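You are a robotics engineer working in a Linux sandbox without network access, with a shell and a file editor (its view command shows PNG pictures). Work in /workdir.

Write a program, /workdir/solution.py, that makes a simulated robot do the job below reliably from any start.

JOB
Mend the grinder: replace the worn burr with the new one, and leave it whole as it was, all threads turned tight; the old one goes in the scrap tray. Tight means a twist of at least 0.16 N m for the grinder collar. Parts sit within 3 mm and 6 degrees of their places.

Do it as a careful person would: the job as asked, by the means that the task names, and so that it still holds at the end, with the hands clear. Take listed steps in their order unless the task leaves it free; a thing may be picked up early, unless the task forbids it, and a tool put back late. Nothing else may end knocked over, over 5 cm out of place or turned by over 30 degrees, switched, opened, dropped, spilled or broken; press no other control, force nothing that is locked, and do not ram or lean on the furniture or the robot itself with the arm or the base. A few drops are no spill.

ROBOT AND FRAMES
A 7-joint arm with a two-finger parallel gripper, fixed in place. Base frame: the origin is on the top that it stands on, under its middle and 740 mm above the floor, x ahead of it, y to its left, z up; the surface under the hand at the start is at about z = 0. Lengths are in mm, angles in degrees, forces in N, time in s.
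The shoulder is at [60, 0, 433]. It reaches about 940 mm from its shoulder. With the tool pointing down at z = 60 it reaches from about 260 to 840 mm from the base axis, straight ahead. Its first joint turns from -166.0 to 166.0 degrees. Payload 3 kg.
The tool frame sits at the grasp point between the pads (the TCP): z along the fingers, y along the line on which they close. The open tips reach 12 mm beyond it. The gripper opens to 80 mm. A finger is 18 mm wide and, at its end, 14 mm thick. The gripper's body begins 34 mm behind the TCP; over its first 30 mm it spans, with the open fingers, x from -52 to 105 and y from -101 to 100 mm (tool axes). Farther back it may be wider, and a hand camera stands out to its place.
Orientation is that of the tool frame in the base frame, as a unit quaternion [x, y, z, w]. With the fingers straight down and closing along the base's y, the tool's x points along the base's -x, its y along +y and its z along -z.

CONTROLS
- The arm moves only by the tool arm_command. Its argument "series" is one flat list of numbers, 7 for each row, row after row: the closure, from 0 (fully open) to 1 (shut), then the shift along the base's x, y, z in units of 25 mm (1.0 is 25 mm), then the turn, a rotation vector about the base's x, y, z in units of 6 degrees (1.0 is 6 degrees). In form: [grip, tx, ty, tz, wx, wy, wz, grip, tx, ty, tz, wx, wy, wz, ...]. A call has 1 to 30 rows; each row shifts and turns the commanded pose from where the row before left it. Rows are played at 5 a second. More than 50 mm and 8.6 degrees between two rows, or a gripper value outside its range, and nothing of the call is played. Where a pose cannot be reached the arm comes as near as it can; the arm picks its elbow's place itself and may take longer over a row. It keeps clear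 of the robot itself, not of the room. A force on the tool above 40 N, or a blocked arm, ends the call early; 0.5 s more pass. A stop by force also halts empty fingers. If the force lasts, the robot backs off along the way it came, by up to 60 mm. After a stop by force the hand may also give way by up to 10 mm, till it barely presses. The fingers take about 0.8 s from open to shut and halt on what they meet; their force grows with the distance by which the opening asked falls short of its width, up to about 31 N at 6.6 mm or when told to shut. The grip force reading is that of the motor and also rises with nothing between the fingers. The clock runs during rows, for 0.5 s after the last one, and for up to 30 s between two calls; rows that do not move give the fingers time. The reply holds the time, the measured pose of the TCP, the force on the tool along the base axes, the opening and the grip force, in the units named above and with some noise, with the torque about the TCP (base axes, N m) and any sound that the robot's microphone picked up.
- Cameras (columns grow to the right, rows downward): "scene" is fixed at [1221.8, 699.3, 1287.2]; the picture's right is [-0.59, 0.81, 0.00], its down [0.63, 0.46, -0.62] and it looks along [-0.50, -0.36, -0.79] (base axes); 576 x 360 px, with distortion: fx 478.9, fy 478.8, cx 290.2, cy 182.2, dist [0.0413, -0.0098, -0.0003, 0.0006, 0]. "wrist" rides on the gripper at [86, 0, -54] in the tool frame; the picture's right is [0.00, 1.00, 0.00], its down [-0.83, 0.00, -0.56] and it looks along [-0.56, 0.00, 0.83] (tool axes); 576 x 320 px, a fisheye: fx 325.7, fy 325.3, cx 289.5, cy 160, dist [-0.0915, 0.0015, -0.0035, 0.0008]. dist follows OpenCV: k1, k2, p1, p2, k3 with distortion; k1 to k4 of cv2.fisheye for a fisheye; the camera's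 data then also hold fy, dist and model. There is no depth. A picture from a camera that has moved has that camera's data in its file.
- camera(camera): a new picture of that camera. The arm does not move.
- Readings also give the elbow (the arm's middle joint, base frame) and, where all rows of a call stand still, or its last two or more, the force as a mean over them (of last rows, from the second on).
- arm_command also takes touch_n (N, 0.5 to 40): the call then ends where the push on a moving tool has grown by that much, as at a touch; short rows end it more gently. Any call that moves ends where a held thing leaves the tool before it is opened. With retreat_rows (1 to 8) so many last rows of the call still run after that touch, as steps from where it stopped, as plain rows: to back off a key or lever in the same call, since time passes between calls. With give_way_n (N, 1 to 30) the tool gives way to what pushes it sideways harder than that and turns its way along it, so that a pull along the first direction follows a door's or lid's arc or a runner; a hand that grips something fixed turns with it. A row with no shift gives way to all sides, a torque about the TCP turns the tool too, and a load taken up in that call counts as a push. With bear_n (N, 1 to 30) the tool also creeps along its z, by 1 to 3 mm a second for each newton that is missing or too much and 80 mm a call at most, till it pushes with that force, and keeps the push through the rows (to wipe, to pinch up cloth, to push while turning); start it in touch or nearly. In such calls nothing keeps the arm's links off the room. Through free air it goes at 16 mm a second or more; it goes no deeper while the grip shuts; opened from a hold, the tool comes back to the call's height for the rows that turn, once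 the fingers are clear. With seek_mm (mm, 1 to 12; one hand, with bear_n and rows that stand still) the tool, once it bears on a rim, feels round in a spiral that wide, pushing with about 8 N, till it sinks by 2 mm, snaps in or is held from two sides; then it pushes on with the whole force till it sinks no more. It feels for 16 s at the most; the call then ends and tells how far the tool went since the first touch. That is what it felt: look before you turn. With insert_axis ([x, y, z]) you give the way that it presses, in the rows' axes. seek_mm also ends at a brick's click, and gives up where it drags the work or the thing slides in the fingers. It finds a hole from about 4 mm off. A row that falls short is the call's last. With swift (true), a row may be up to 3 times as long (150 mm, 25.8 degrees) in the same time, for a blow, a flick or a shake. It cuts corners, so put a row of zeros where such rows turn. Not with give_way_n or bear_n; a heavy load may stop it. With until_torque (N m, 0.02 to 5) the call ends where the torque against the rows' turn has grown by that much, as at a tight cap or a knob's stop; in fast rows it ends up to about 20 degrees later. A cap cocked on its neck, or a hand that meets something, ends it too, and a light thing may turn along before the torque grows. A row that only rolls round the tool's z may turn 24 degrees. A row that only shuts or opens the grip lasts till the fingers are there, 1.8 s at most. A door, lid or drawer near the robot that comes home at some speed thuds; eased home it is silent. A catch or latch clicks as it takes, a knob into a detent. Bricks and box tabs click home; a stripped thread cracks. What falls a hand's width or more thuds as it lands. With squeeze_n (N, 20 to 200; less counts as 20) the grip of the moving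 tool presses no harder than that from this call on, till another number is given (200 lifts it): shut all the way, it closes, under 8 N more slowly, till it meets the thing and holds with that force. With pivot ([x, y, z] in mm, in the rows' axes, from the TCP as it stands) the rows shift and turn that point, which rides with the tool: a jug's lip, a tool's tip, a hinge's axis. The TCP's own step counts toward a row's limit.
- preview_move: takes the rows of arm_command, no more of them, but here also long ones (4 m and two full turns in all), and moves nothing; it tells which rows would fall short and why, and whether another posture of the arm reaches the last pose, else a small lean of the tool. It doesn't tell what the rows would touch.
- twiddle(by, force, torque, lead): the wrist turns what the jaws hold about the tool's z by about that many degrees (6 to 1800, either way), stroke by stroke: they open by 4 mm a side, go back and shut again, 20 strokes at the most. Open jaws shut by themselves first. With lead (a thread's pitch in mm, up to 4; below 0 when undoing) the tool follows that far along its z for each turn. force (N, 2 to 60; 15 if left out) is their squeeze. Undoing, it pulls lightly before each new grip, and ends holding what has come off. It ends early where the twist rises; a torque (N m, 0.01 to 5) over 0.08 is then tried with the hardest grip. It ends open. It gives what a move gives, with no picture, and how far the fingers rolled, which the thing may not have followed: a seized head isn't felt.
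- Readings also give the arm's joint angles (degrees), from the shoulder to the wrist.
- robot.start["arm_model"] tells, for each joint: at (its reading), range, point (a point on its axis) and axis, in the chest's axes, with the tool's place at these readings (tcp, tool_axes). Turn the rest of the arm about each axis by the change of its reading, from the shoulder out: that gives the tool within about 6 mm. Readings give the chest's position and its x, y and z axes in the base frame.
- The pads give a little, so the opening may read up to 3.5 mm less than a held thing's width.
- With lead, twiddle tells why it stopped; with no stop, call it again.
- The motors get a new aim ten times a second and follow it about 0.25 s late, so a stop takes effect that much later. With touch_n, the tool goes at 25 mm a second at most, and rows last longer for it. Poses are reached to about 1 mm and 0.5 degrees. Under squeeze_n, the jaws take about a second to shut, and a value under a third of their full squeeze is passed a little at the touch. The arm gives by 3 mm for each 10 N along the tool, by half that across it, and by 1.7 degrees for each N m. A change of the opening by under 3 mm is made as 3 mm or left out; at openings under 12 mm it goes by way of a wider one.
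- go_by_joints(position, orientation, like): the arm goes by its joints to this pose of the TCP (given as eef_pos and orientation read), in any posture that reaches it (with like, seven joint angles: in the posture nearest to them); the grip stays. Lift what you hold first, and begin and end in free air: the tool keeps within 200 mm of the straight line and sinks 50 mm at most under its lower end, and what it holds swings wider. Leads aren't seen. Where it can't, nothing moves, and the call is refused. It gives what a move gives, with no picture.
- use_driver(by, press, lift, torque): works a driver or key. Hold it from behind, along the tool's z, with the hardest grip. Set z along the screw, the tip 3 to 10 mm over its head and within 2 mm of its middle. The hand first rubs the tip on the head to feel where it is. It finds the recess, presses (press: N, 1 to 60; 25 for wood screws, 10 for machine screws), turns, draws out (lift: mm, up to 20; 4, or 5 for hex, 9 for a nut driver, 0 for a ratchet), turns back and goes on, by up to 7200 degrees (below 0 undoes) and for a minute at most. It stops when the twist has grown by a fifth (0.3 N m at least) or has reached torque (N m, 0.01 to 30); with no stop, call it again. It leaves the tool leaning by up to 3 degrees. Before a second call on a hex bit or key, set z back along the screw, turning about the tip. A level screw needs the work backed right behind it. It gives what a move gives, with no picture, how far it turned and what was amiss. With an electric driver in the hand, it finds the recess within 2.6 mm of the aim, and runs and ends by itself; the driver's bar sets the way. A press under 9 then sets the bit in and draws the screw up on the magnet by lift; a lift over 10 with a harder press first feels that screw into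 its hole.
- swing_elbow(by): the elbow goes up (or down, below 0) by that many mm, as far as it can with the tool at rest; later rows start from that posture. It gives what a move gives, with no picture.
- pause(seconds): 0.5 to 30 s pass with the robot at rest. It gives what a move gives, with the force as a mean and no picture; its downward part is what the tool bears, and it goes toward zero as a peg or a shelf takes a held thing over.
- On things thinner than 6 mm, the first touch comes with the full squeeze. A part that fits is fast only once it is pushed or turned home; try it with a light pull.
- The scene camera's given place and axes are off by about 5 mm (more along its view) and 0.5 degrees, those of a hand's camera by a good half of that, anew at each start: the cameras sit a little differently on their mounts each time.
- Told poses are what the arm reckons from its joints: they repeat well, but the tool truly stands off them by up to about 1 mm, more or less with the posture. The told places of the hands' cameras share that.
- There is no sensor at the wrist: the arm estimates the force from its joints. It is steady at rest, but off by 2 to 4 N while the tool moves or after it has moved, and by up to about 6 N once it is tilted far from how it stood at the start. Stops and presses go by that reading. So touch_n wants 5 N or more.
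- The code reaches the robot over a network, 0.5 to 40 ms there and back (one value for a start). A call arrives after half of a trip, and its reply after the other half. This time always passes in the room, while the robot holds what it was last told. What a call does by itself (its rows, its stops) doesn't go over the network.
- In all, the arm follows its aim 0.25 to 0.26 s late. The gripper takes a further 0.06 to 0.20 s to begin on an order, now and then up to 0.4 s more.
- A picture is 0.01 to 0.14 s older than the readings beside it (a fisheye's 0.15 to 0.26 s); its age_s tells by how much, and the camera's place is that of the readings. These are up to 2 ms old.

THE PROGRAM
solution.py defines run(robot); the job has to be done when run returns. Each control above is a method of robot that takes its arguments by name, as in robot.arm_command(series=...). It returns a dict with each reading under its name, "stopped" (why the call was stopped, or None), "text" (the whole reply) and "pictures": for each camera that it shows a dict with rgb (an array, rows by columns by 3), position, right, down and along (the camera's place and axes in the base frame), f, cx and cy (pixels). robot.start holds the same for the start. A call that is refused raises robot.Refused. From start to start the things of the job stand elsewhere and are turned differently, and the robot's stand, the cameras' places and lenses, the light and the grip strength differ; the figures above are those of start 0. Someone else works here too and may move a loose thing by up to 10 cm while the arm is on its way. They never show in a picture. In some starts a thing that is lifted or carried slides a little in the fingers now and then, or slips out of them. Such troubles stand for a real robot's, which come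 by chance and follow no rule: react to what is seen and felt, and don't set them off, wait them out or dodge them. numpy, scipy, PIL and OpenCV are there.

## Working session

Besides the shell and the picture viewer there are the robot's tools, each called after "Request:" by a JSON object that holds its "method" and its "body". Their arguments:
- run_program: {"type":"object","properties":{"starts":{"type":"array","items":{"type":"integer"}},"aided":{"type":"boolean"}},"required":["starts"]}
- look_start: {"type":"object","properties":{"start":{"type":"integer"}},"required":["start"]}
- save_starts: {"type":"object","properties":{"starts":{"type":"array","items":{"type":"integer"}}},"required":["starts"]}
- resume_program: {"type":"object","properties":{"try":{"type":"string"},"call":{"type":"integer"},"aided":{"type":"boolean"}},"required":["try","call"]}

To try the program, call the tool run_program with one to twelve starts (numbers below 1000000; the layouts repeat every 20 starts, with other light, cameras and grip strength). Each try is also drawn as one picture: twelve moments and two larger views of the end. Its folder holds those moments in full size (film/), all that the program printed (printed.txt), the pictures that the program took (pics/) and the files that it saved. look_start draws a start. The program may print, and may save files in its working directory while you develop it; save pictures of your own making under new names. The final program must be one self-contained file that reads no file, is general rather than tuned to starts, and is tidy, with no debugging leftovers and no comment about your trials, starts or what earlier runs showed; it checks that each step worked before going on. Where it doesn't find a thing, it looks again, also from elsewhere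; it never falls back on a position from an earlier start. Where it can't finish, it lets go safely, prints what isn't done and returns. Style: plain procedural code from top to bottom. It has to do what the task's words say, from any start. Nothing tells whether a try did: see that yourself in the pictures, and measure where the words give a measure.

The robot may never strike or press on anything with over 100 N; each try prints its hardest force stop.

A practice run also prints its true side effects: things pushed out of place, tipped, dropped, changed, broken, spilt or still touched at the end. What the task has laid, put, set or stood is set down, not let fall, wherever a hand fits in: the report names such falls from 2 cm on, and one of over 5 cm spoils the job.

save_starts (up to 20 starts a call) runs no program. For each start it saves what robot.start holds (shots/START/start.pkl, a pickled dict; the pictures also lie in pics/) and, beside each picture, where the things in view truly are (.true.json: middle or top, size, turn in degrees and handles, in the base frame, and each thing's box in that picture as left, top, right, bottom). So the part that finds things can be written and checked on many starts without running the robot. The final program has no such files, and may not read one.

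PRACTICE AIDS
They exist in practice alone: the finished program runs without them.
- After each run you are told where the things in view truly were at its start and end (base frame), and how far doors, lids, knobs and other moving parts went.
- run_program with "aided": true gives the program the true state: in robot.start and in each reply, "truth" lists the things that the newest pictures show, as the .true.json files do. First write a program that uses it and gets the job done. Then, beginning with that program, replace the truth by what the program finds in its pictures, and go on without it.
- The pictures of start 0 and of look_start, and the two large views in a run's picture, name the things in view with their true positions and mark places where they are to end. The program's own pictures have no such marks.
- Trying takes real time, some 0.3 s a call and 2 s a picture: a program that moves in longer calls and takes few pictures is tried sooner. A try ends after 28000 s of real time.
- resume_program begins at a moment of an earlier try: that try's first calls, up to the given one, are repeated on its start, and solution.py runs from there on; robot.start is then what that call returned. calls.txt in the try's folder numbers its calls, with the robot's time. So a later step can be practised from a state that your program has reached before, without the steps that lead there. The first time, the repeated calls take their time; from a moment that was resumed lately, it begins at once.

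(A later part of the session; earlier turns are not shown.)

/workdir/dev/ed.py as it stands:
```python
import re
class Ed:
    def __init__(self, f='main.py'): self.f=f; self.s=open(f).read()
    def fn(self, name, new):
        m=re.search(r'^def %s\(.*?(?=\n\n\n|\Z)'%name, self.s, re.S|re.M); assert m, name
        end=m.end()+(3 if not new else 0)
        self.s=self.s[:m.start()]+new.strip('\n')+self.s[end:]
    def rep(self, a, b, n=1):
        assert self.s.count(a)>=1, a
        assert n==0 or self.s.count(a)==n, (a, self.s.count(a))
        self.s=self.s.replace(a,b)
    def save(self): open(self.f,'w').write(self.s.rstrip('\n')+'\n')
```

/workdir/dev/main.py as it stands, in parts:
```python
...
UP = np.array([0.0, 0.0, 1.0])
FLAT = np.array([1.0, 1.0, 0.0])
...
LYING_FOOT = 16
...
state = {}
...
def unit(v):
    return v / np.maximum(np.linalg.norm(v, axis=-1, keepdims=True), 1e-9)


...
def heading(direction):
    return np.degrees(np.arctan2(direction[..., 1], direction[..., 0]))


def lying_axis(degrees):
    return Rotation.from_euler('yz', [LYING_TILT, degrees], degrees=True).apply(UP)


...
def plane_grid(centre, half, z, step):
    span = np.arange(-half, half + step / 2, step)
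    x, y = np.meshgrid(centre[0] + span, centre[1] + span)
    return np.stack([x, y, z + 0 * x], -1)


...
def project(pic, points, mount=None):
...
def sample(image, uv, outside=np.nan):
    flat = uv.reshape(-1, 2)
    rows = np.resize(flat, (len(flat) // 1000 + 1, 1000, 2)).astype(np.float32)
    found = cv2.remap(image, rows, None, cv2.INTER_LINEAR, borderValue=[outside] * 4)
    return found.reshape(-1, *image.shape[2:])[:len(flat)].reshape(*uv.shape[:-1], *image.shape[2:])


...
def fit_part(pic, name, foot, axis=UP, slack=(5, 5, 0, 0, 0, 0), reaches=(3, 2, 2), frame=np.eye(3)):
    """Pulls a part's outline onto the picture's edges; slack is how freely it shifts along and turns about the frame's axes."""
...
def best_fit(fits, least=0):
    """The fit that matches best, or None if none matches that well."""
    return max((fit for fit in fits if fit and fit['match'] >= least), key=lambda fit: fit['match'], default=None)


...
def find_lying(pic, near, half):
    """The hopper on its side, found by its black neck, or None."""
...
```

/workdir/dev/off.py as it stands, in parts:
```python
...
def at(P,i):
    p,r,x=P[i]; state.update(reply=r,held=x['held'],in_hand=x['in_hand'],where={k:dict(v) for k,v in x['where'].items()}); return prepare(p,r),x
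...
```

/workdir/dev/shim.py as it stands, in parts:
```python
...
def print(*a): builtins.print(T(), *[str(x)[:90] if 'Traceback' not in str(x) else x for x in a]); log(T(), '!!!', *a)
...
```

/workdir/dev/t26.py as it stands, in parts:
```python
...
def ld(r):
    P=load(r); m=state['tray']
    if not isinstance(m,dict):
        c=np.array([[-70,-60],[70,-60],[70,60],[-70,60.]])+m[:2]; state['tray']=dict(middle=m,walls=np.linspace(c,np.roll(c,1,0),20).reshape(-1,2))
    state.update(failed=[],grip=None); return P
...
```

View /workdir/pics/m1.png

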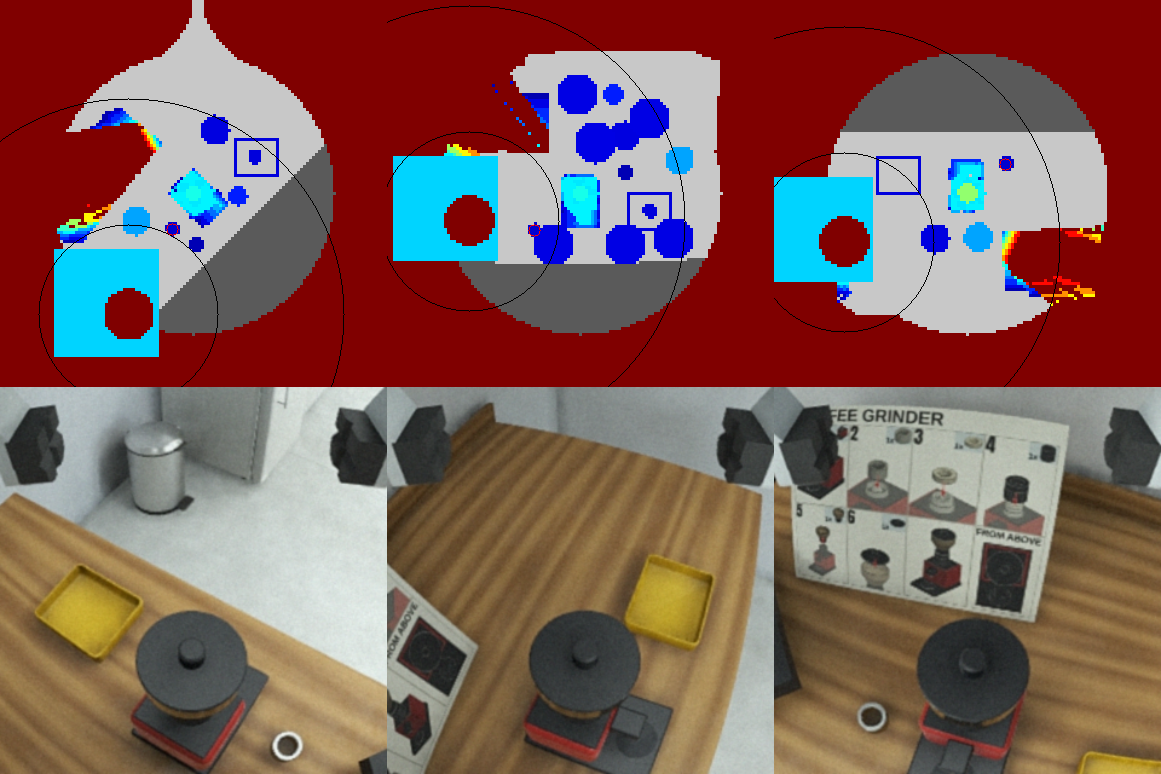

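```bash
cd /workdir/dev; cat > e31.py <<'E'
from ed import Ed
e=Ed()
e.fn('find_lying','''def find_lying(pic, near, half):
    """The hopper on its side, or None. It is tried wherever a black neck and a smoky bowl seem to lie on the wood."""
    grid = plane_grid(near, half, 25, 3)
    grey = np.clip(-sample(pic['tint'], project(pic, grid), 0)[..., :2].sum(-1), 0, 1.2)
    smoky = np.clip(2 - 4 * np.abs(grey - 0.6), 0, 1)
    axes, scores = [lying_axis(degrees) for degrees in range(0, 360, 12)], []
    for axis in axes:
        along, across = np.moveaxis(plane_grid((0, 0), 78, 0, 3) @ unit(np.array([axis * FLAT, np.cross(UP, axis)])).T, -1, 0)
        neck = (np.abs(along - 15) < 15) & (np.abs(across) < 13)
        bowl = (np.abs(along - 58) < 18) & (np.abs(across) < 22)
        around = (along < 15) & (np.abs(np.hypot(along - 10, across) - 37) < 5)
        scores.append(cv2.filter2D(grey, -1, neck / neck.sum() - around / around.sum()) + cv2.filter2D(smoky, -1, bowl / bowl.sum()))
    scores = np.array(scores)
    peaks = scores == ndimage.maximum_filter(scores, (3, 7, 7))
    return best_fit([fit_part(pic, 'hopper', grid[row, column] * FLAT + LYING_FOOT * UP, axes[i], (6, 6, 0, 0, 0, 10), (14, 10, 6, 4, 3, 2))
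                     for i, row, column in np.argwhere(peaks)[np.argsort(-scores[peaks])][:40]], 0.58)''')
e.save()
E
python3 e31.py; cat > t28.py <<'E'
exec(open('t26.py').read().split("P=ld('022_start0')")[0])
P=ld('022_start0')
for i in range(15,24):
    pic,x=at(P,i); t=time.time()
    f=find_lying(pic,state['where']['hopper']['foot'],130 if i==15 else 260 if i<20 else 480); print(i,f and (f['foot'],heading(f['axis']),round(f['match'],2)),'%.1fs'%(time.time()-t),project(pic,np.array([484,7,16.])))
E
python3 t28.py; cat main.py shim.py > ../solution.py
```

```text
15 None 1.9s [245.6  89.9]
16 (array([483.9,   8.5,  16. ]), np.float64(-139.20976854177096), np.float64(0.73)) 2.0s [308.8  90.9]
17 (array([485.8,   7.4,  16. ]), np.float64(-139.61312912707476), np.float64(0.75)) 2.3s [281.3  74.5]
18 (array([484.8,   6.1,  16. ]), np.float64(-139.95908328298543), np.float64(0.83)) 2.3s [262.3  99.1]
19 (array([483.2,   7.5,  16. ]), np.float64(-140.30551366252922), np.float64(0.78)) 2.3s [295.4 114.6]
20 None 2.8s [312.9 -39.7]
21 None 2.7s [199.  19.]
22 (array([485.1,   7.2,  16. ]), np.float64(-138.919809852456), np.float64(0.79)) 2.8s [240. 115.]
23 None 2.8s [376.6  57. ]
```

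Request:
{"method": "run_program", "body": {"starts": [0,30,35,22,39,58,24,21,37,26,29,32], "aided": true}}

```text
start 0: the program ran to its end; ended at 629 s after 340 calls; force stops 0; side effects: none; picture: runs/025_start0/film.png
truly, at the start (base frame, mm): new burr middle [598.0, 260.0, 12.0], turned 89.0 degrees; bean hopper middle [470.0, 160.0, 187.0], turned -180.0 degrees; hopper lid middle [470.0, 160.0, 239.0], turned -180.0 degrees; grinder collar middle [470.0, 160.0, 133.0], turned -180.0 degrees; scrap tray top [240.0, 220.0, 4.0], turned -180.0 degrees; grinder body middle [470.0, 188.0, 64.0], turned -180.0 degrees; scrap tray middle [240.0, 220.0, 14.0], turned -180.0 degrees
truly, at the end (base frame, mm): bean hopper middle [469.0, 160.0, 187.0], turned -178.0 degrees; hopper lid middle [469.0, 161.0, 239.0], turned -177.0 degrees; grinder collar middle [470.0, 160.0, 133.0], turned 140.0 degrees; worn burr middle [234.0, 218.0, 16.0], turned -45.0 degrees; scrap tray top [240.0, 220.0, 4.0], turned -180.0 degrees; grinder body middle [470.0, 188.0, 64.0], turned 179.0 degrees
[339 626s] The grinder is mended.
[340 629s] real 592 s, cpu 35

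start 30: the program ran to its end; ended at 678 s after 367 calls; force stops 0; side effects: none; picture: runs/025_start30/film.png
truly, at the start (base frame, mm): new burr middle [279.0, -33.0, 12.0], turned -158.0 degrees; bean hopper middle [430.0, 90.0, 187.0], turned 0.0 degrees; hopper lid middle [430.0, 90.0, 239.0], turned 0.0 degrees; grinder collar middle [430.0, 90.0, 133.0], turned 0.0 degrees; scrap tray top [660.0, 30.0, 4.0], turned 0.0 degrees; grinder body middle [430.0, 62.0, 64.0], turned 0.0 degrees
truly, at the end (base frame, mm): bean hopper middle [429.0, 89.0, 187.0], turned -13.0 degrees; hopper lid middle [429.0, 90.0, 239.0], turned 1.0 degrees; grinder collar middle [430.0, 90.0, 133.0], turned -42.0 degrees; worn burr middle [660.0, 32.0, 16.0], turned 6.0 degrees; scrap tray top [660.0, 30.0, 4.0], turned 0.0 degrees; grinder body middle [429.0, 62.0, 64.0], turned 0.0 degrees
[165 291s] the worn burr slipped out of the fingers; trying again
[366 675s] The grinder is mended.
[367 678s] real 615 s, cpu 38

start 35: the program ran to its end; ended at 380 s after 218 calls; force stops 0; side effects: none; picture: runs/025_start35/film.png
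truly, at the start (base frame, mm): new burr middle [160.0, -173.0, 12.0], turned 43.0 degrees; bean hopper middle [403.0, -276.0, 187.0], turned -45.0 degrees; hopper lid middle [403.0, -276.0, 239.0], turned -45.0 degrees; grinder collar middle [403.0, -276.0, 133.0], turned -45.0 degrees; scrap tray top [523.0, -481.0, 4.0], turned -45.0 degrees
truly, at the end (base frame, mm): 
[207 366s] the new burr did not go down into its place; trying again
[208 367s] the place of the new burr is out of reach; trying again
[209 369s] the place of the new burr is out of reach; trying again
[210 370s] the place of the new burr is out of reach; trying again
[211 371s] the place of the new burr is out of reach; trying again
[212 372s] the place of the new burr is out of reach; trying again
[213 374s] the place of the new burr is out of reach; trying again
[214 375s] the place of the new burr is out of reach; trying again
[215 376s] Giving up: the place of the new burr is out of reach. Not done: put in the new burr, put back the ring, put back the collar, tighten the collar, put back 
[218 380s] real 367 s, cpu 23

start 22: the program ran to its end; ended at 600 s after 308 calls; force stops 0; side effects: none; picture: runs/025_start22/film.png
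truly, at the start (base frame, mm): new burr middle [181.0, -229.0, 12.0], turned -10.0 degrees; bean hopper middle [403.0, -276.0, 187.0], turned -45.0 degrees; hopper lid middle [403.0, -276.0, 239.0], turned -45.0 degrees; grinder collar middle [403.0, -276.0, 133.0], turned -45.0 degrees; scrap tray top [523.0, -481.0, 4.0], turned -45.0 degrees; grinder body middle [384.0, -295.0, 64.0], turned -45.0 degrees; leaflet middle [433.0, 182.0, 133.0], turned -41.0 degrees
truly, at the end (base frame, mm): bean hopper middle [402.0, -276.0, 187.0], turned -42.0 degrees; hopper lid middle [402.0, -276.0, 239.0], turned -46.0 degrees; grinder collar middle [403.0, -276.0, 133.0], turned -94.0 degrees; worn burr middle [527.0, -481.0, 16.0], turned -37.0 degrees; scrap tray top [523.0, -481.0, 4.0], turned -45.0 degrees; grinder body middle [383.0, -295.0, 64.0], turned -46.0 degrees
[126 238s] the collar slipped out of the fingers; trying again
[307 596s] The grinder is mended.
[308 600s] real 568 s, cpu 33

start 39: the program ran to its end; ended at 604 s after 319 calls; force stops 0; side effects: none; picture: runs/025_start39/film.png
truly, at the start (base frame, mm): new burr middle [290.0, 205.0, 12.0], turned 84.0 degrees; bean hopper middle [276.0, 403.0, 187.0], turned 45.0 degrees; hopper lid middle [276.0, 403.0, 239.0], turned 45.0 degrees; grinder collar middle [276.0, 403.0, 133.0], turned 45.0 degrees; scrap tray top [481.0, 523.0, 4.0], turned 45.0 degrees; grinder body middle [295.0, 384.0, 64.0], turned 45.0 degrees
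truly, at the end (base frame, mm): bean hopper middle [275.0, 403.0, 187.0], turned 34.0 degrees; hopper lid middle [275.0, 404.0, 239.0], turned 46.0 degrees; grinder collar middle [275.0, 403.0, 133.0], turned 5.0 degrees; worn burr middle [481.0, 526.0, 16.0], turned 50.0 degrees; scrap tray top [481.0, 524.0, 4.0], turned 45.0 degrees; grinder body middle [295.0, 383.0, 64.0], turned 44.0 degrees
[318 601s] The grinder is mended.
[319 604s] real 585 s, cpu 33

start 58: the program ran to its end; ended at 622 s after 323 calls; force stops 0; side effects: none; picture: runs/025_start58/film.png
truly, at the start (base frame, mm): new burr middle [287.0, 137.0, 12.0], turned -27.0 degrees; bean hopper middle [480.0, 90.0, 187.0], turned 0.0 degrees; hopper lid middle [480.0, 90.0, 239.0], turned 0.0 degrees; grinder collar middle [480.0, 90.0, 133.0], turned 0.0 degrees; scrap tray top [710.0, 30.0, 4.0], turned 0.0 degrees; grinder body middle [480.0, 62.0, 64.0], turned 0.0 degrees; scrap tray middle [710.0, 30.0, 14.0], turned 0.0 degrees
truly, at the end (base frame, mm): bean hopper middle [479.0, 90.0, 187.0], turned 1.0 degrees; hopper lid middle [480.0, 90.0, 239.0], turned 0.0 degrees; grinder collar middle [480.0, 90.0, 133.0], turned -42.0 degrees; worn burr middle [712.0, 33.0, 16.0], turned 6.0 degrees; scrap tray top [710.0, 30.0, 4.0], turned 0.0 degrees; grinder body middle [479.0, 62.0, 64.0], turned -1.0 degrees
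[322 618s] The grinder is mended.
[323 622s] real 585 s, cpu 33

start 24: the program ran to its end; ended at 699 s after 389 calls; force stops 0; side effects: none; picture: runs/025_start24/film.png
truly, at the start (base frame, mm): new burr middle [206.0, 287.0, 12.0], turned -25.0 degrees; bean hopper middle [276.0, 403.0, 187.0], turned 45.0 degrees; hopper lid middle [276.0, 403.0, 239.0], turned 45.0 degrees; grinder collar middle [276.0, 403.0, 133.0], turned 45.0 degrees; scrap tray top [481.0, 523.0, 4.0], turned 45.0 degrees
truly, at the end (base frame, mm): bean hopper middle [275.0, 403.0, 187.0], turned 49.0 degrees; hopper lid middle [275.0, 403.0, 239.0], turned 48.0 degrees; grinder collar middle [275.0, 403.0, 133.0], turned 88.0 degrees; worn burr middle [481.0, 527.0, 16.0], turned 50.0 degrees; scrap tray top [481.0, 523.0, 4.0], turned 45.0 degrees; grinder body middle [295.0, 384.0, 64.0], turned 45.0 degrees
[129 234s] the collar slipped out of the fingers; trying again
[192 333s] the fingers met something beside the new burr; trying again
[205 351s] the new burr slipped out of the fingers; trying again
[388 696s] The grinder is mended.
[389 699s] real 632 s, cpu 39

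start 21: the program ran to its end; ended at 690 s after 375 calls; force stops 0; side effects: none; picture: runs/025_start21/film.png
truly, at the start (base frame, mm): new burr middle [269.0, 221.0, 12.0], turned -95.0 degrees; bean hopper middle [276.0, 403.0, 187.0], turned 45.0 degrees; hopper lid middle [276.0, 403.0, 239.0], turned 45.0 degrees; grinder collar middle [276.0, 403.0, 133.0], turned 45.0 degrees; scrap tray top [481.0, 523.0, 4.0], turned 45.0 degrees
truly, at the end (base frame, mm): bean hopper middle [275.0, 403.0, 187.0], turned 31.0 degrees; hopper lid middle [275.0, 403.0, 239.0], turned 45.0 degrees; grinder collar middle [276.0, 403.0, 133.0], turned 5.0 degrees; worn burr middle [481.0, 526.0, 16.0], turned 49.0 degrees; scrap tray top [481.0, 524.0, 4.0], turned 45.0 degrees; grinder body middle [295.0, 384.0, 64.0], turned 45.0 degrees; leaflet middle [-2.0, 464.0, 133.0], turned 45.0 degrees
[195 334s] the fingers did not close on the new burr; trying again
[374 687s] The grinder is mended.
[375 690s] real 624 s, cpu 38

start 37: the program ran to its end; ended at 657 s after 340 calls; force stops 0; side effects: none; picture: runs/025_start37/film.png
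truly, at the start (base frame, mm): new burr middle [232.0, 706.0, 12.0], turned 39.0 degrees; bean hopper middle [219.0, 445.0, 187.0], turned -135.0 degrees; hopper lid middle [219.0, 445.0, 239.0], turned -135.0 degrees; grinder collar middle [219.0, 445.0, 133.0], turned -135.0 degrees; scrap tray top [14.0, 325.0, 4.0], turned -135.0 degrees; grinder body middle [200.0, 465.0, 64.0], turned -135.0 degrees
truly, at the end (base frame, mm): bean hopper middle [219.0, 445.0, 187.0], turned -134.0 degrees; hopper lid middle [219.0, 446.0, 239.0], turned -136.0 degrees; grinder collar middle [219.0, 445.0, 133.0], turned 164.0 degrees; worn burr middle [13.0, 324.0, 16.0], turned 28.0 degrees; scrap tray top [14.0, 325.0, 4.0], turned -135.0 degrees; grinder body middle [200.0, 465.0, 64.0], turned -135.0 degrees
[339 653s] The grinder is mended.
[340 656s] real 610 s, cpu 41

start 26: the program ran to its end; ended at 664 s after 356 calls; force stops 0; side effects: none; picture: runs/025_start26/film.png
truly, at the start (base frame, mm): new burr middle [288.0, 215.0, 12.0], turned -83.0 degrees; bean hopper middle [311.0, 368.0, 187.0], turned 45.0 degrees; hopper lid middle [311.0, 368.0, 239.0], turned 45.0 degrees; grinder collar middle [311.0, 368.0, 133.0], turned 45.0 degrees; scrap tray top [516.0, 488.0, 4.0], turned 45.0 degrees; leaflet middle [-50.0, 418.0, 133.0], turned 39.0 degrees
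truly, at the end (base frame, mm): bean hopper middle [311.0, 367.0, 187.0], turned 45.0 degrees; hopper lid middle [311.0, 368.0, 239.0], turned -45.0 degrees; grinder collar middle [311.0, 368.0, 133.0], turned 5.0 degrees; worn burr middle [516.0, 491.0, 16.0], turned 52.0 degrees; scrap tray top [516.0, 488.0, 4.0], turned 45.0 degrees; grinder body middle [330.0, 348.0, 64.0], turned 45.0 degrees
[324 603s] the lid slipped out of the fingers; trying again
[355 661s] The grinder is mended.
[356 664s] real 602 s, cpu 36

start 29: the program ran to its end; ended at 617 s after 328 calls; force stops 0; side effects: none; picture: runs/025_start29/film.png
truly, at the start (base frame, mm): new burr middle [724.0, -279.0, 12.0], turned 70.0 degrees; bean hopper middle [445.0, -219.0, 187.0], turned 135.0 degrees; hopper lid middle [445.0, -219.0, 239.0], turned 135.0 degrees; grinder collar middle [445.0, -219.0, 133.0], turned 135.0 degrees; scrap tray top [325.0, -14.0, 4.0], turned 135.0 degrees
truly, at the end (base frame, mm): bean hopper middle [445.0, -219.0, 187.0], turned 137.0 degrees; hopper lid middle [445.0, -220.0, 239.0], turned 136.0 degrees; grinder collar middle [445.0, -219.0, 133.0], turned 76.0 degrees; worn burr middle [321.0, -10.0, 16.0], turned 148.0 degrees; scrap tray top [325.0, -14.0, 4.0], turned 135.0 degrees; grinder body middle [465.0, -200.0, 64.0], turned 135.0 degrees
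[327 614s] The grinder is mended.
[328 617s] real 594 s, cpu 35

start 32: the program ran to its end; ended at 670 s after 368 calls; force stops 0; side effects: none; picture: runs/025_start32/film.png
truly, at the start (base frame, mm): new burr middle [349.0, 44.0, 12.0], turned -84.0 degrees; bean hopper middle [480.0, 90.0, 187.0], turned 0.0 degrees; hopper lid middle [480.0, 90.0, 239.0], turned 0.0 degrees; grinder collar middle [480.0, 90.0, 133.0], turned 0.0 degrees; scrap tray top [710.0, 30.0, 4.0], turned 0.0 degrees
truly, at the end (base frame, mm): bean hopper middle [479.0, 90.0, 187.0], turned -13.0 degrees; hopper lid middle [480.0, 90.0, 239.0], turned 0.0 degrees; grinder collar middle [480.0, 90.0, 133.0], turned 160.0 degrees; worn burr middle [712.0, 32.0, 16.0], turned 6.0 degrees; scrap tray top [710.0, 30.0, 4.0], turned 0.0 degrees; grinder body middle [479.0, 63.0, 64.0], turned -1.0 degrees
[367 667s] The grinder is mended.
[368 670s] real 613 s, cpu 38
```

```bash
cd /workdir/runs; sed -n '/see seat/,$p' 025_start35/log.txt | cut -c1-270 | head -24; echo; sed -n '/see seat/,/see ring/p' 025_start24/log.txt | cut -c1-250; echo;  sed -n '/see seat/,/see ring/p' 025_start21/log.txt | cut -c1-250
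```

```text
[183 323s] pic 28 see seat [ 402.6 -276.1  105. ] lean [0. 0.] m 0.91 
[187 330s] pic 29 see new burr [ 159.5 -173.4    0. ] lean [0. 0.] m 0.56 TRUE [160.0, -173.0] z[0.0, 24.0] tilt 0
[191 336s] grip new burr [ 159.5 -173.4   32.5  -60.1   36.    -0. ] err [-0.2 -0.2  0.3  0.5  0.1  0.5] op 40.2 j [-59.  35.  -1. 157.   2.  24.  -2.]
[198 350s] pic 30 held new burr [-26.4  -0.   20.9] [47.6 -0. ] change [-7.1 -0.  -5.7] at [ 522.2 -147.9   38.8] TRUE [514.0, -146.0] z[38.0, 63.0] tilt 0
[200 355s]    down False [ 0.5 -0.1  3.8] F [0.4, 1.5, 0.0] [ 515.8 -146.5   25.5  -17.8   56.3   -0. ] [-18.  64.  -0.  82.   0.  90.  -0.]
[204 359s] pic 31 held new burr [-26.8   0.   18.9] [52.3 -0. ] change [-0.4  0.1 -2. ] at [ 514.8 -146.2   38.5] TRUE [509.0, -144.0] z[32.0, 71.0] tilt 20
[206 364s]    down False [0.4 0.4 6. ] F [0.5, 0.8, 0.1] [ 519.2 -147.6   24.1  -17.8   66.    -0. ] [-18.  73.  -0.  67.   0. 106.  -0.]
[207 366s] !!! the new burr did not go down into its place; trying again
[208 367s] !!! the place of the new burr is out of reach; trying again
[209 369s] !!! the place of the new burr is out of reach; trying again
[210 370s] !!! the place of the new burr is out of reach; trying again
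[211 371s] !!! the place of the new burr is out of reach; trying again
[212 372s] !!! the place of the new burr is out of reach; trying again
[213 374s] !!! the place of the new burr is out of reach; trying again
[214 375s] !!! the place of the new burr is out of reach; trying again
[215 376s] !!! Giving up: the place of the new burr is out of reach. Not done: put in the new burr, put back the ring, put back the collar, tighten the collar, put back the hopper, put back the lid
    [216 376s] arm_command [592.4, -171.7, 168.1] op 40.2 F [1.6, 2.6, 0.7] ['out of reach, approached as far as the arm can: row 1 (row 1: the arm is stretched; short by 5.0 mm and 0.0 degrees)']
[216 377s]    down False [  0.2  -0.1 150.1] F [1.6, 2.6, 0.7] [ 592.2 -171.6   10.   -17.6   65.9    0.4] [-18.  85.  -0.  24.   0. 137.  -0.]
    [217 377s] arm_command [592.5, -171.7, 168.1] op 62.0 F [1.6, 1.8, 1.7] ['heard: thud']
[218 380s] !!! real 367 s, cpu 23

[186 325s] pic 28 see seat [275.7 402.5 105. ] lean [0. 0.] m 0.91 
[189 329s] pic 29 see new burr [206.  287.1   0. ] lean [0. 0.] m 0.73 TRUE [206.0, 287.0] z[0.0, 24.0] tilt 0
    [192 332s] arm_command [206.0, 287.0, 54.2] op 61.7 F [-0.3, 0.4, 0.9] ["out of reach, approached as far as the arm can: row 4 (row 4: the arm would meet the robot's body; short by 4.0 mm and 0.0 degrees)"]
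[192 333s]    stop {'step': 4, 'touch_n': 7} [-0.  -0.1 25.7  0.1  0.4 -0.1]
[192 333s] !!! the fingers met something beside the new burr; trying again
[196 338s] pic 30 see seat [275.6 402.5 105. ] lean [0. 0.] m 0.90 
[199 342s] pic 31 see new burr [205.6 287.2   0. ] lean [0. 0.] m 0.66 TRUE [206.0, 287.0] z[0.0, 24.0] tilt 0
[203 349s] grip new burr [205.6 287.2  28.5  93.1   0.    0. ] err [-0.1  0.4  0.1 -0.1  0.1  0.1] op 41.5 j [ 64.  39.  -1. 157.  -2. -16. -28.]
    [205 351s] arm_command [205.4, 287.4, 53.4] op 7.7 F [2.0, 1.7, 1.3] ['stopped in row 1: the held thing left the tool; the commanded pose is now the measured one']
[205 351s] !!! the new burr slipped out of the fingers; trying again
[210 358s] pic 32 see seat [275.6 402.7 105. ] lean [0. 0.] m 0.92 
[213 363s] pic 33 see new burr [204.4 286.2   0. ] lean [0. 0.] m 0.66 TRUE [205.0, 286.0] z[0.0, 24.0] tilt 0
[217 370s] grip new burr [204.4 286.2  28.5 198.2   0.    0. ] err [ 0.5  0.2 -0.3  0.2  0.2  0.1] op 40.3 j [  72.   40.  -14.  156.  -30.  -18. -108.]
[222 377s] pic 34 held new burr [-0.8 -0.1 28.2] [0.2 0. ] change [-0.1 -0.1  0. ] at [275.6 402.2 143. ] TRUE [276.0, 401.0] z[143.0, 167.0] tilt 0
[224 381s]    down False [ 0.5  0.7 12.3] F [0.2, 3.4, -0.3] [275.8 402.1 125.2 106.9   0.2   0. ] [ 59.  20.   2. 144.  -3.  16. -43.]
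[228 385s] pic 35 held new burr [-0.5  0.1 28.2] [ 0.2 -0. ] change [ 0.3  0.2 -0. ] at [276.4 402.2 143.7] TRUE [277.0, 402.0] z[144.0, 168.0] tilt 0
[230 390s]    down False [-0.   0.4  0.1] F [0.7, 0.2, 2.1] [275.8 402.4 125.2 106.9   0.2  -0. ] [ 58.  22.   3. 144.  -4.  14. -42.]
[235 395s] pic 36 see new burr [275.4 403.  105. ] lean [0. 0.] m 0.93 TRUE [276.0, 403.0] z[105.0, 129.0] tilt 0
[238 397s] pic 37 see new burr [275.8 402.9 105. ] lean [0. 0.] m 0.92 TRUE [276.0, 403.0] z[105.0, 129.0] tilt 0
    [239 402s] straighten [  28.   40.   15.  122.  -27.   22. -146.] [  34.   39.    9.  122.  -18.   20. -152.]
[243 404s] pic 38 see ring [445.  392.7   0. ] lean [0. 0.] m 0.82 TRUE [445.0, 393.0] z[0.0, 16.0] tilt 0

[187 321s] pic 28 see seat [275.6 402.2 105. ] lean [0. 0.] m 0.85 
[190 326s] pic 29 see new burr [268.6 220.4   0. ] lean [0. 0.] m 0.81 TRUE [269.0, 221.0] z[0.0, 24.0] tilt 0
[195 334s] !!! the fingers did not close on the new burr; trying again
[199 340s] pic 30 see seat [275.6 402.7 105. ] lean [0. 0.] m 0.86 
[203 345s] pic 31 see new burr [169.5 216.8   0. ] lean [0. 0.] m 0.73 TRUE [171.0, 216.0] z[0.0, 24.0] tilt 0
[207 352s] pic 32 see new burr [171.1 215.8   0. ] lean [0. 0.] m 0.69 TRUE [171.0, 216.0] z[0.0, 24.0] tilt 0
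[211 360s] grip new burr [171.1 215.8  32.5  47.8  36.   -0. ] err [ 0.1  0.6 -0.3 -0.1  0.4 -0.1] op 41.0 j [ 52.  36.   6. 150.   5.  30.   5.]
[217 372s] pic 33 held new burr [-26.4  -0.1  26.5] [41.3 -0. ] change [-7.7 -0.1  0.3] at [330.  536.6  32.2] TRUE [325.0, 533.0] z[37.0, 61.0] tilt 0
[219 378s]    down False [ 0.3  0.2 -5.4] F [-2.0, -1.2, 0.2] [326.  533.8  29.4  33.5  46.1  -0. ] [53. 75.  8. 58.  9. 90. 21.]
    [223 392s] straighten [  28.   54.   36.  100.  -33.   49. -134.] [  41.   48.   22.  102.  -16.   45. -143.]
[227 395s] pic 34 see new burr [323.6 532.    0. ] lean [0. 0.] m 0.73 TRUE [324.0, 533.0] z[0.0, 24.0] tilt 0
[231 402s] grip new burr [323.6 532.   29.8 213.6 -12.    0. ] err [ 0.9 -0.4  0.5  0.1 -0.3  0.2] op 41.0 j [  56.   53.    6.  101.    1.   37. -154.]
[236 408s] pic 35 held new burr [ 6.   0.  29.7] [-12.2  -0. ] change [0.1 0.  0. ] at [346.1 533.   37.1] TRUE [347.0, 533.0] z[37.0, 61.0] tilt 0
[238 413s]    down False [ 0.7  1.  -0. ] F [-1.3, -1.4, -1.1] [345.8 533.5  22.3 211.8 -12.3  -0. ] [  55.   55.    6.   97.    1.   39. -154.]
[243 419s] pic 36 see new burr [346.4 533.7   0. ] lean [0. 0.] m 0.72 TRUE [347.0, 534.0] z[0.0, 24.0] tilt 0
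[247 425s] grip new burr [346.4 533.7  29.8 211.8 -12.    0. ] err [ 0.5  0.2  0.2 -0.1 -0.4 -0.2] op 41.0 j [  54.   55.    7.   98.    0.   39. -153.]
[252 435s] pic 37 held new burr [ 6.1 -0.2 29.4] [-12.3  -0. ] change [ 0.2 -0.2  0. ] at [276.5 401.9 142.3] TRUE [277.0, 402.0] z[142.0, 166.0] tilt 0
[254 440s]    down False [ 0.6  0.2 -0. ] F [-1.4, -1.6, 0.0] [275.6 402.3 127.  106.9 -12.4  -0. ] [ 55.  23.  11. 144.  48.   6. -90.]
[260 446s] pic 38 see new burr [276.  402.6 105. ] lean [0. 0.] m 0.94 TRUE [276.0, 403.0] z[105.0, 129.0] tilt 0
[263 448s] pic 39 see new burr [276.  403.1 105. ] lean [0. 0.] m 0.92 TRUE [276.0, 403.0] z[105.0, 129.0] tilt 0
[267 456s] pic 40 see ring [164.8 314.2   0. ] lean [0. 0.] m 0.81 TRUE [165.0, 314.0] z[0.0, 16.0] tilt 0
```

```bash
cd /workdir/runs; grep -H "out of reach,\|REFUSED\|straighten\|   stop {'step': [2-9]" 025_*/log.txt | grep -v start35 | cut -c1-250 | head -30; grep -h -A3 "slipped" 025_*/log.txt | cut -c1-200 | grep -v "^--"; grep -h -B1 "slipped" 025_*/log.txt | grep "held thing" | cut -c1-120
```

```text
025_start0/log.txt:    [188 329s] straighten [   8.   43.   16.  113.  -24.   28. -150.] [  25.   41.    0.  113.   -1.   26. -165.]
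025_start0/log.txt:    [198 345s] straighten [ 50.  16. -25. 148.  21.  19. -61.] [ 22.  14.  -0. 148.   0.  18. -46.]
025_start21/log.txt:    [76 116s] straighten [ 95.   9. -32. 146.  11.  26. -53.] [ 77.   8. -14. 146.   4.  26. -48.]
025_start21/log.txt:    [129 233s] straighten [  32.   40.   12.  124.  -26.   18. -131.] [  48.   39.   -1.  125.    1.   16. -151.]
025_start21/log.txt:    [223 392s] straighten [  28.   54.   36.  100.  -33.   49. -134.] [  41.   48.   22.  102.  -16.   45. -143.]
025_start21/log.txt:    [331 618s] straighten [  50.   60.   27.   73.  -29.   54. -185.] [  57.   57.   15.   74.  -16.   51. -190.]
025_start21/log.txt:    [342 637s] straighten [ 91.  -3. -25. 151.  -3.  32. -39.] [ 65.  -3.   2. 151.  -0.  32. -41.]
025_start22/log.txt:[127 239s]    stop {'step': 8} [  0.6  -0.3 -27.8   0.    0.    0. ]
025_start24/log.txt:    [76 119s] straighten [ 92.   9. -28. 146.  10.  27. -52.] [ 75.   8. -13. 146.   4.  26. -47.]
025_start24/log.txt:    [148 270s] straighten [  32.   44.   11.  120.  -24.   18. -133.] [  46.   43.   -0.  121.    2.   16. -151.]
025_start24/log.txt:    [160 288s] straighten [ 87.  11. -24. 146.  11.  24. -53.] [ 63.  10.  -1. 146.   0.  24. -46.]
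025_start24/log.txt:    [192 332s] arm_command [206.0, 287.0, 54.2] op 61.7 F [-0.3, 0.4, 0.9] ["out of reach, approached as far as the arm can: row 4 (row 4: the arm would meet the robot's body; short by 4.0 mm and 0.0 degrees)"]
025_start24/log.txt:[192 333s]    stop {'step': 4, 'touch_n': 7} [-0.  -0.1 25.7  0.1  0.4 -0.1]
025_start24/log.txt:    [239 402s] straighten [  28.   40.   15.  122.  -27.   22. -146.] [  34.   39.    9.  122.  -18.   20. -152.]
025_start24/log.txt:    [281 469s] straighten [  34.   50.   31.  100.  -28.   50. -150.] [  45.   46.   19.  101.  -15.   47. -158.]
025_start24/log.txt:    [309 508s] straighten [ 67.   5.  -4. 150.  28.  18. -70.] [ 58.   5.   5. 150.  26.  18. -68.]
025_start24/log.txt:    [344 628s] straighten [  54.   58.   25.   75.  -27.   52. -171.] [  61.   56.   15.   76.  -16.   50. -176.]
025_start24/log.txt:    [355 645s] straighten [ 90.  -3. -24. 151.  -2.  32. -40.] [ 74.  -3.  -8. 151.  -0.  32. -41.]
025_start26/log.txt:    [3 3s] straighten [ 49. -23.  26. 133.  11.  68.  80.] [ 65. -21.  12. 133.   5.  68.  85.]
025_start26/log.txt:    [66 101s] straighten [  59.   56.   20.   83.  -24.   45. -171.] [  73.   54.    3.   83.   -4.   43. -182.]
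025_start26/log.txt:    [77 120s] straighten [ 90.   8. -33. 148.  10.  25. -52.] [ 71.   6. -15. 148.   4.  25. -48.]
025_start26/log.txt:    [289 551s] straighten [  53.   54.   27.   84.  -30.   49. -168.] [  62.   51.   16.   85.  -18.   46. -174.]
025_start26/log.txt:    [300 568s] straighten [ 86.  -5. -27. 153.  -4.  31. -38.] [ 76.  -5. -16. 153.  -2.  31. -39.]
025_start26/log.txt:    [334 629s] straighten [ 35.  62.  35.  85. -44.  47. -97.] [  48.   56.   18.   86.  -23.   41. -107.]
025_start26/log.txt:    [335 630s] straighten [  48.   56.   18.   86.  -23.   41. -107.] [  64.   54.   -1.   87.    1.   39. -120.]
025_start29/log.txt:    [148 264s] straighten [ -45.   52.   19.  106.  -33.   28. -158.] [ -36.   50.   10.  108.  -19.   24. -167.]
025_start29/log.txt:    [160 282s] straighten [  8.  11. -35. 148.  16.  24. -56.] [-12.   9. -17. 148.   7.  23. -50.]
025_start29/log.txt:    [213 364s] straighten [ -42.   46.   17.  109.  -26.   29. -148.] [ -34.   45.   10.  110.  -15.   27. -155.]
025_start29/log.txt:    [224 382s] straighten [  4.  16. -30. 147.  22.  21. -61.] [-12.  14. -15. 148.  10.  20. -52.]
025_start30/log.txt:    [25 33s] straighten [-20. -23.  36. 157.  20.  44.  31.] [ -4. -20.  19. 157.  10.  42.  38.]
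[126 238s] !!! the collar slipped out of the fingers; trying again
    [127 238s] arm_command [733.6, -166.2, 76.5] op 0.0 F [0.6, 0.1, -0.9] ['stopped in row 1: the held thing left the tool; the commanded pose is now the measured one']
[127 239s]    stop {'step': 8} [  0.6  -0.3 -27.8   0.    0.    0. ]
[131 249s] pic 18 see collar [ 726.8 -160.4    0. ] lean [0. 0.] m 0.82 TRUE [727.0, -160.0] z[0.0, 47.0] tilt 0
[129 234s] !!! the collar slipped out of the fingers; trying again
[134 248s] pic 18 see collar [288.7 520.2   0. ] lean [0. 0.] m 0.83 TRUE [289.0, 520.0] z[0.0, 47.0] tilt 0
[137 250s] pic 19 see collar [288.6 520.3   0. ] lean [0. 0.] m 0.80 TRUE [289.0, 520.0] z[0.0, 47.0] tilt 0
[141 256s] pic 20 see ring [275.3 403.1 124. ] lean [0. 0.] m 0.86 TRUE [276.0, 403.0] z[124.0, 140.0] tilt 0
[205 351s] !!! the new burr slipped out of the fingers; trying again
[210 358s] pic 32 see seat [275.6 402.7 105. ] lean [0. 0.] m 0.92 
[213 363s] pic 33 see new burr [204.4 286.2   0. ] lean [0. 0.] m 0.66 TRUE [205.0, 286.0] z[0.0, 24.0] tilt 0
[217 370s] grip new burr [204.4 286.2  28.5 198.2   0.    0. ] err [ 0.5  0.2 -0.3  0.2  0.2  0.1] op 40.3 j [  72.   40.  -14.  156.  -30.  -18. -108.]
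[324 603s] !!! the lid slipped out of the fingers; trying again
[328 612s] pic 50 see hopper [309.8 368.3 143. ] lean [0. 0.] m 0.78 TRUE [311.0, 367.0] z[143.0, 231.0] tilt 0
[333 622s] pic 51 see lid [369.3 624.    0. ] lean [0. 0.] m 0.77 TRUE [371.0, 624.0] z[0.0, 29.0] tilt 0
    [334 629s] straighten [ 35.  62.  35.  85. -44.  47. -97.] [  48.   56.   18.   86.  -23.   41. -107.]
[165 291s] !!! the worn burr slipped out of the fingers; trying again
[169 295s] pic 24 see worn burr [429.6  90.4 105. ] lean [0. 0.] m 0.86 TRUE [429.0, 90.0] z[105.0, 129.0] tilt 0
[173 302s] grip worn burr [429.6  90.4 133.5  58.7   0.    0. ] err [-0.4 -0.2  0.5 -0.1  0.2 -0.1] op 41.3 j [ 11.  16.   1. 157.  -6.   6. -40.]
[178 310s] tray (array([660.8,  32.1,   4. ]), np.float64(1.1123809523809525))
    [126 237s] arm_command [733.0, -165.8, 74.3] op 31.3 F [0.7, -0.2, -0.3] ['stopped in row 3: the held thing left the
    [129 230s] arm_command [325.7, 533.1, 73.4] op 0.0 F [0.2, 1.5, 0.5] ['stopped in row 14: the held thing left the to
    [205 351s] arm_command [205.4, 287.4, 53.4] op 7.7 F [2.0, 1.7, 1.3] ['stopped in row 1: the held thing left the too
    [324 602s] arm_command [373.5, 606.1, 102.3] op 0.0 F [0.1, -0.1, 0.0] ['stopped in row 6: the held thing left the t
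    [165 289s] arm_command [430.0, 90.6, 155.8] op 22.0 F [-0.1, 2.2, -1.2] ['stopped in row 6: the held thing left the 
```

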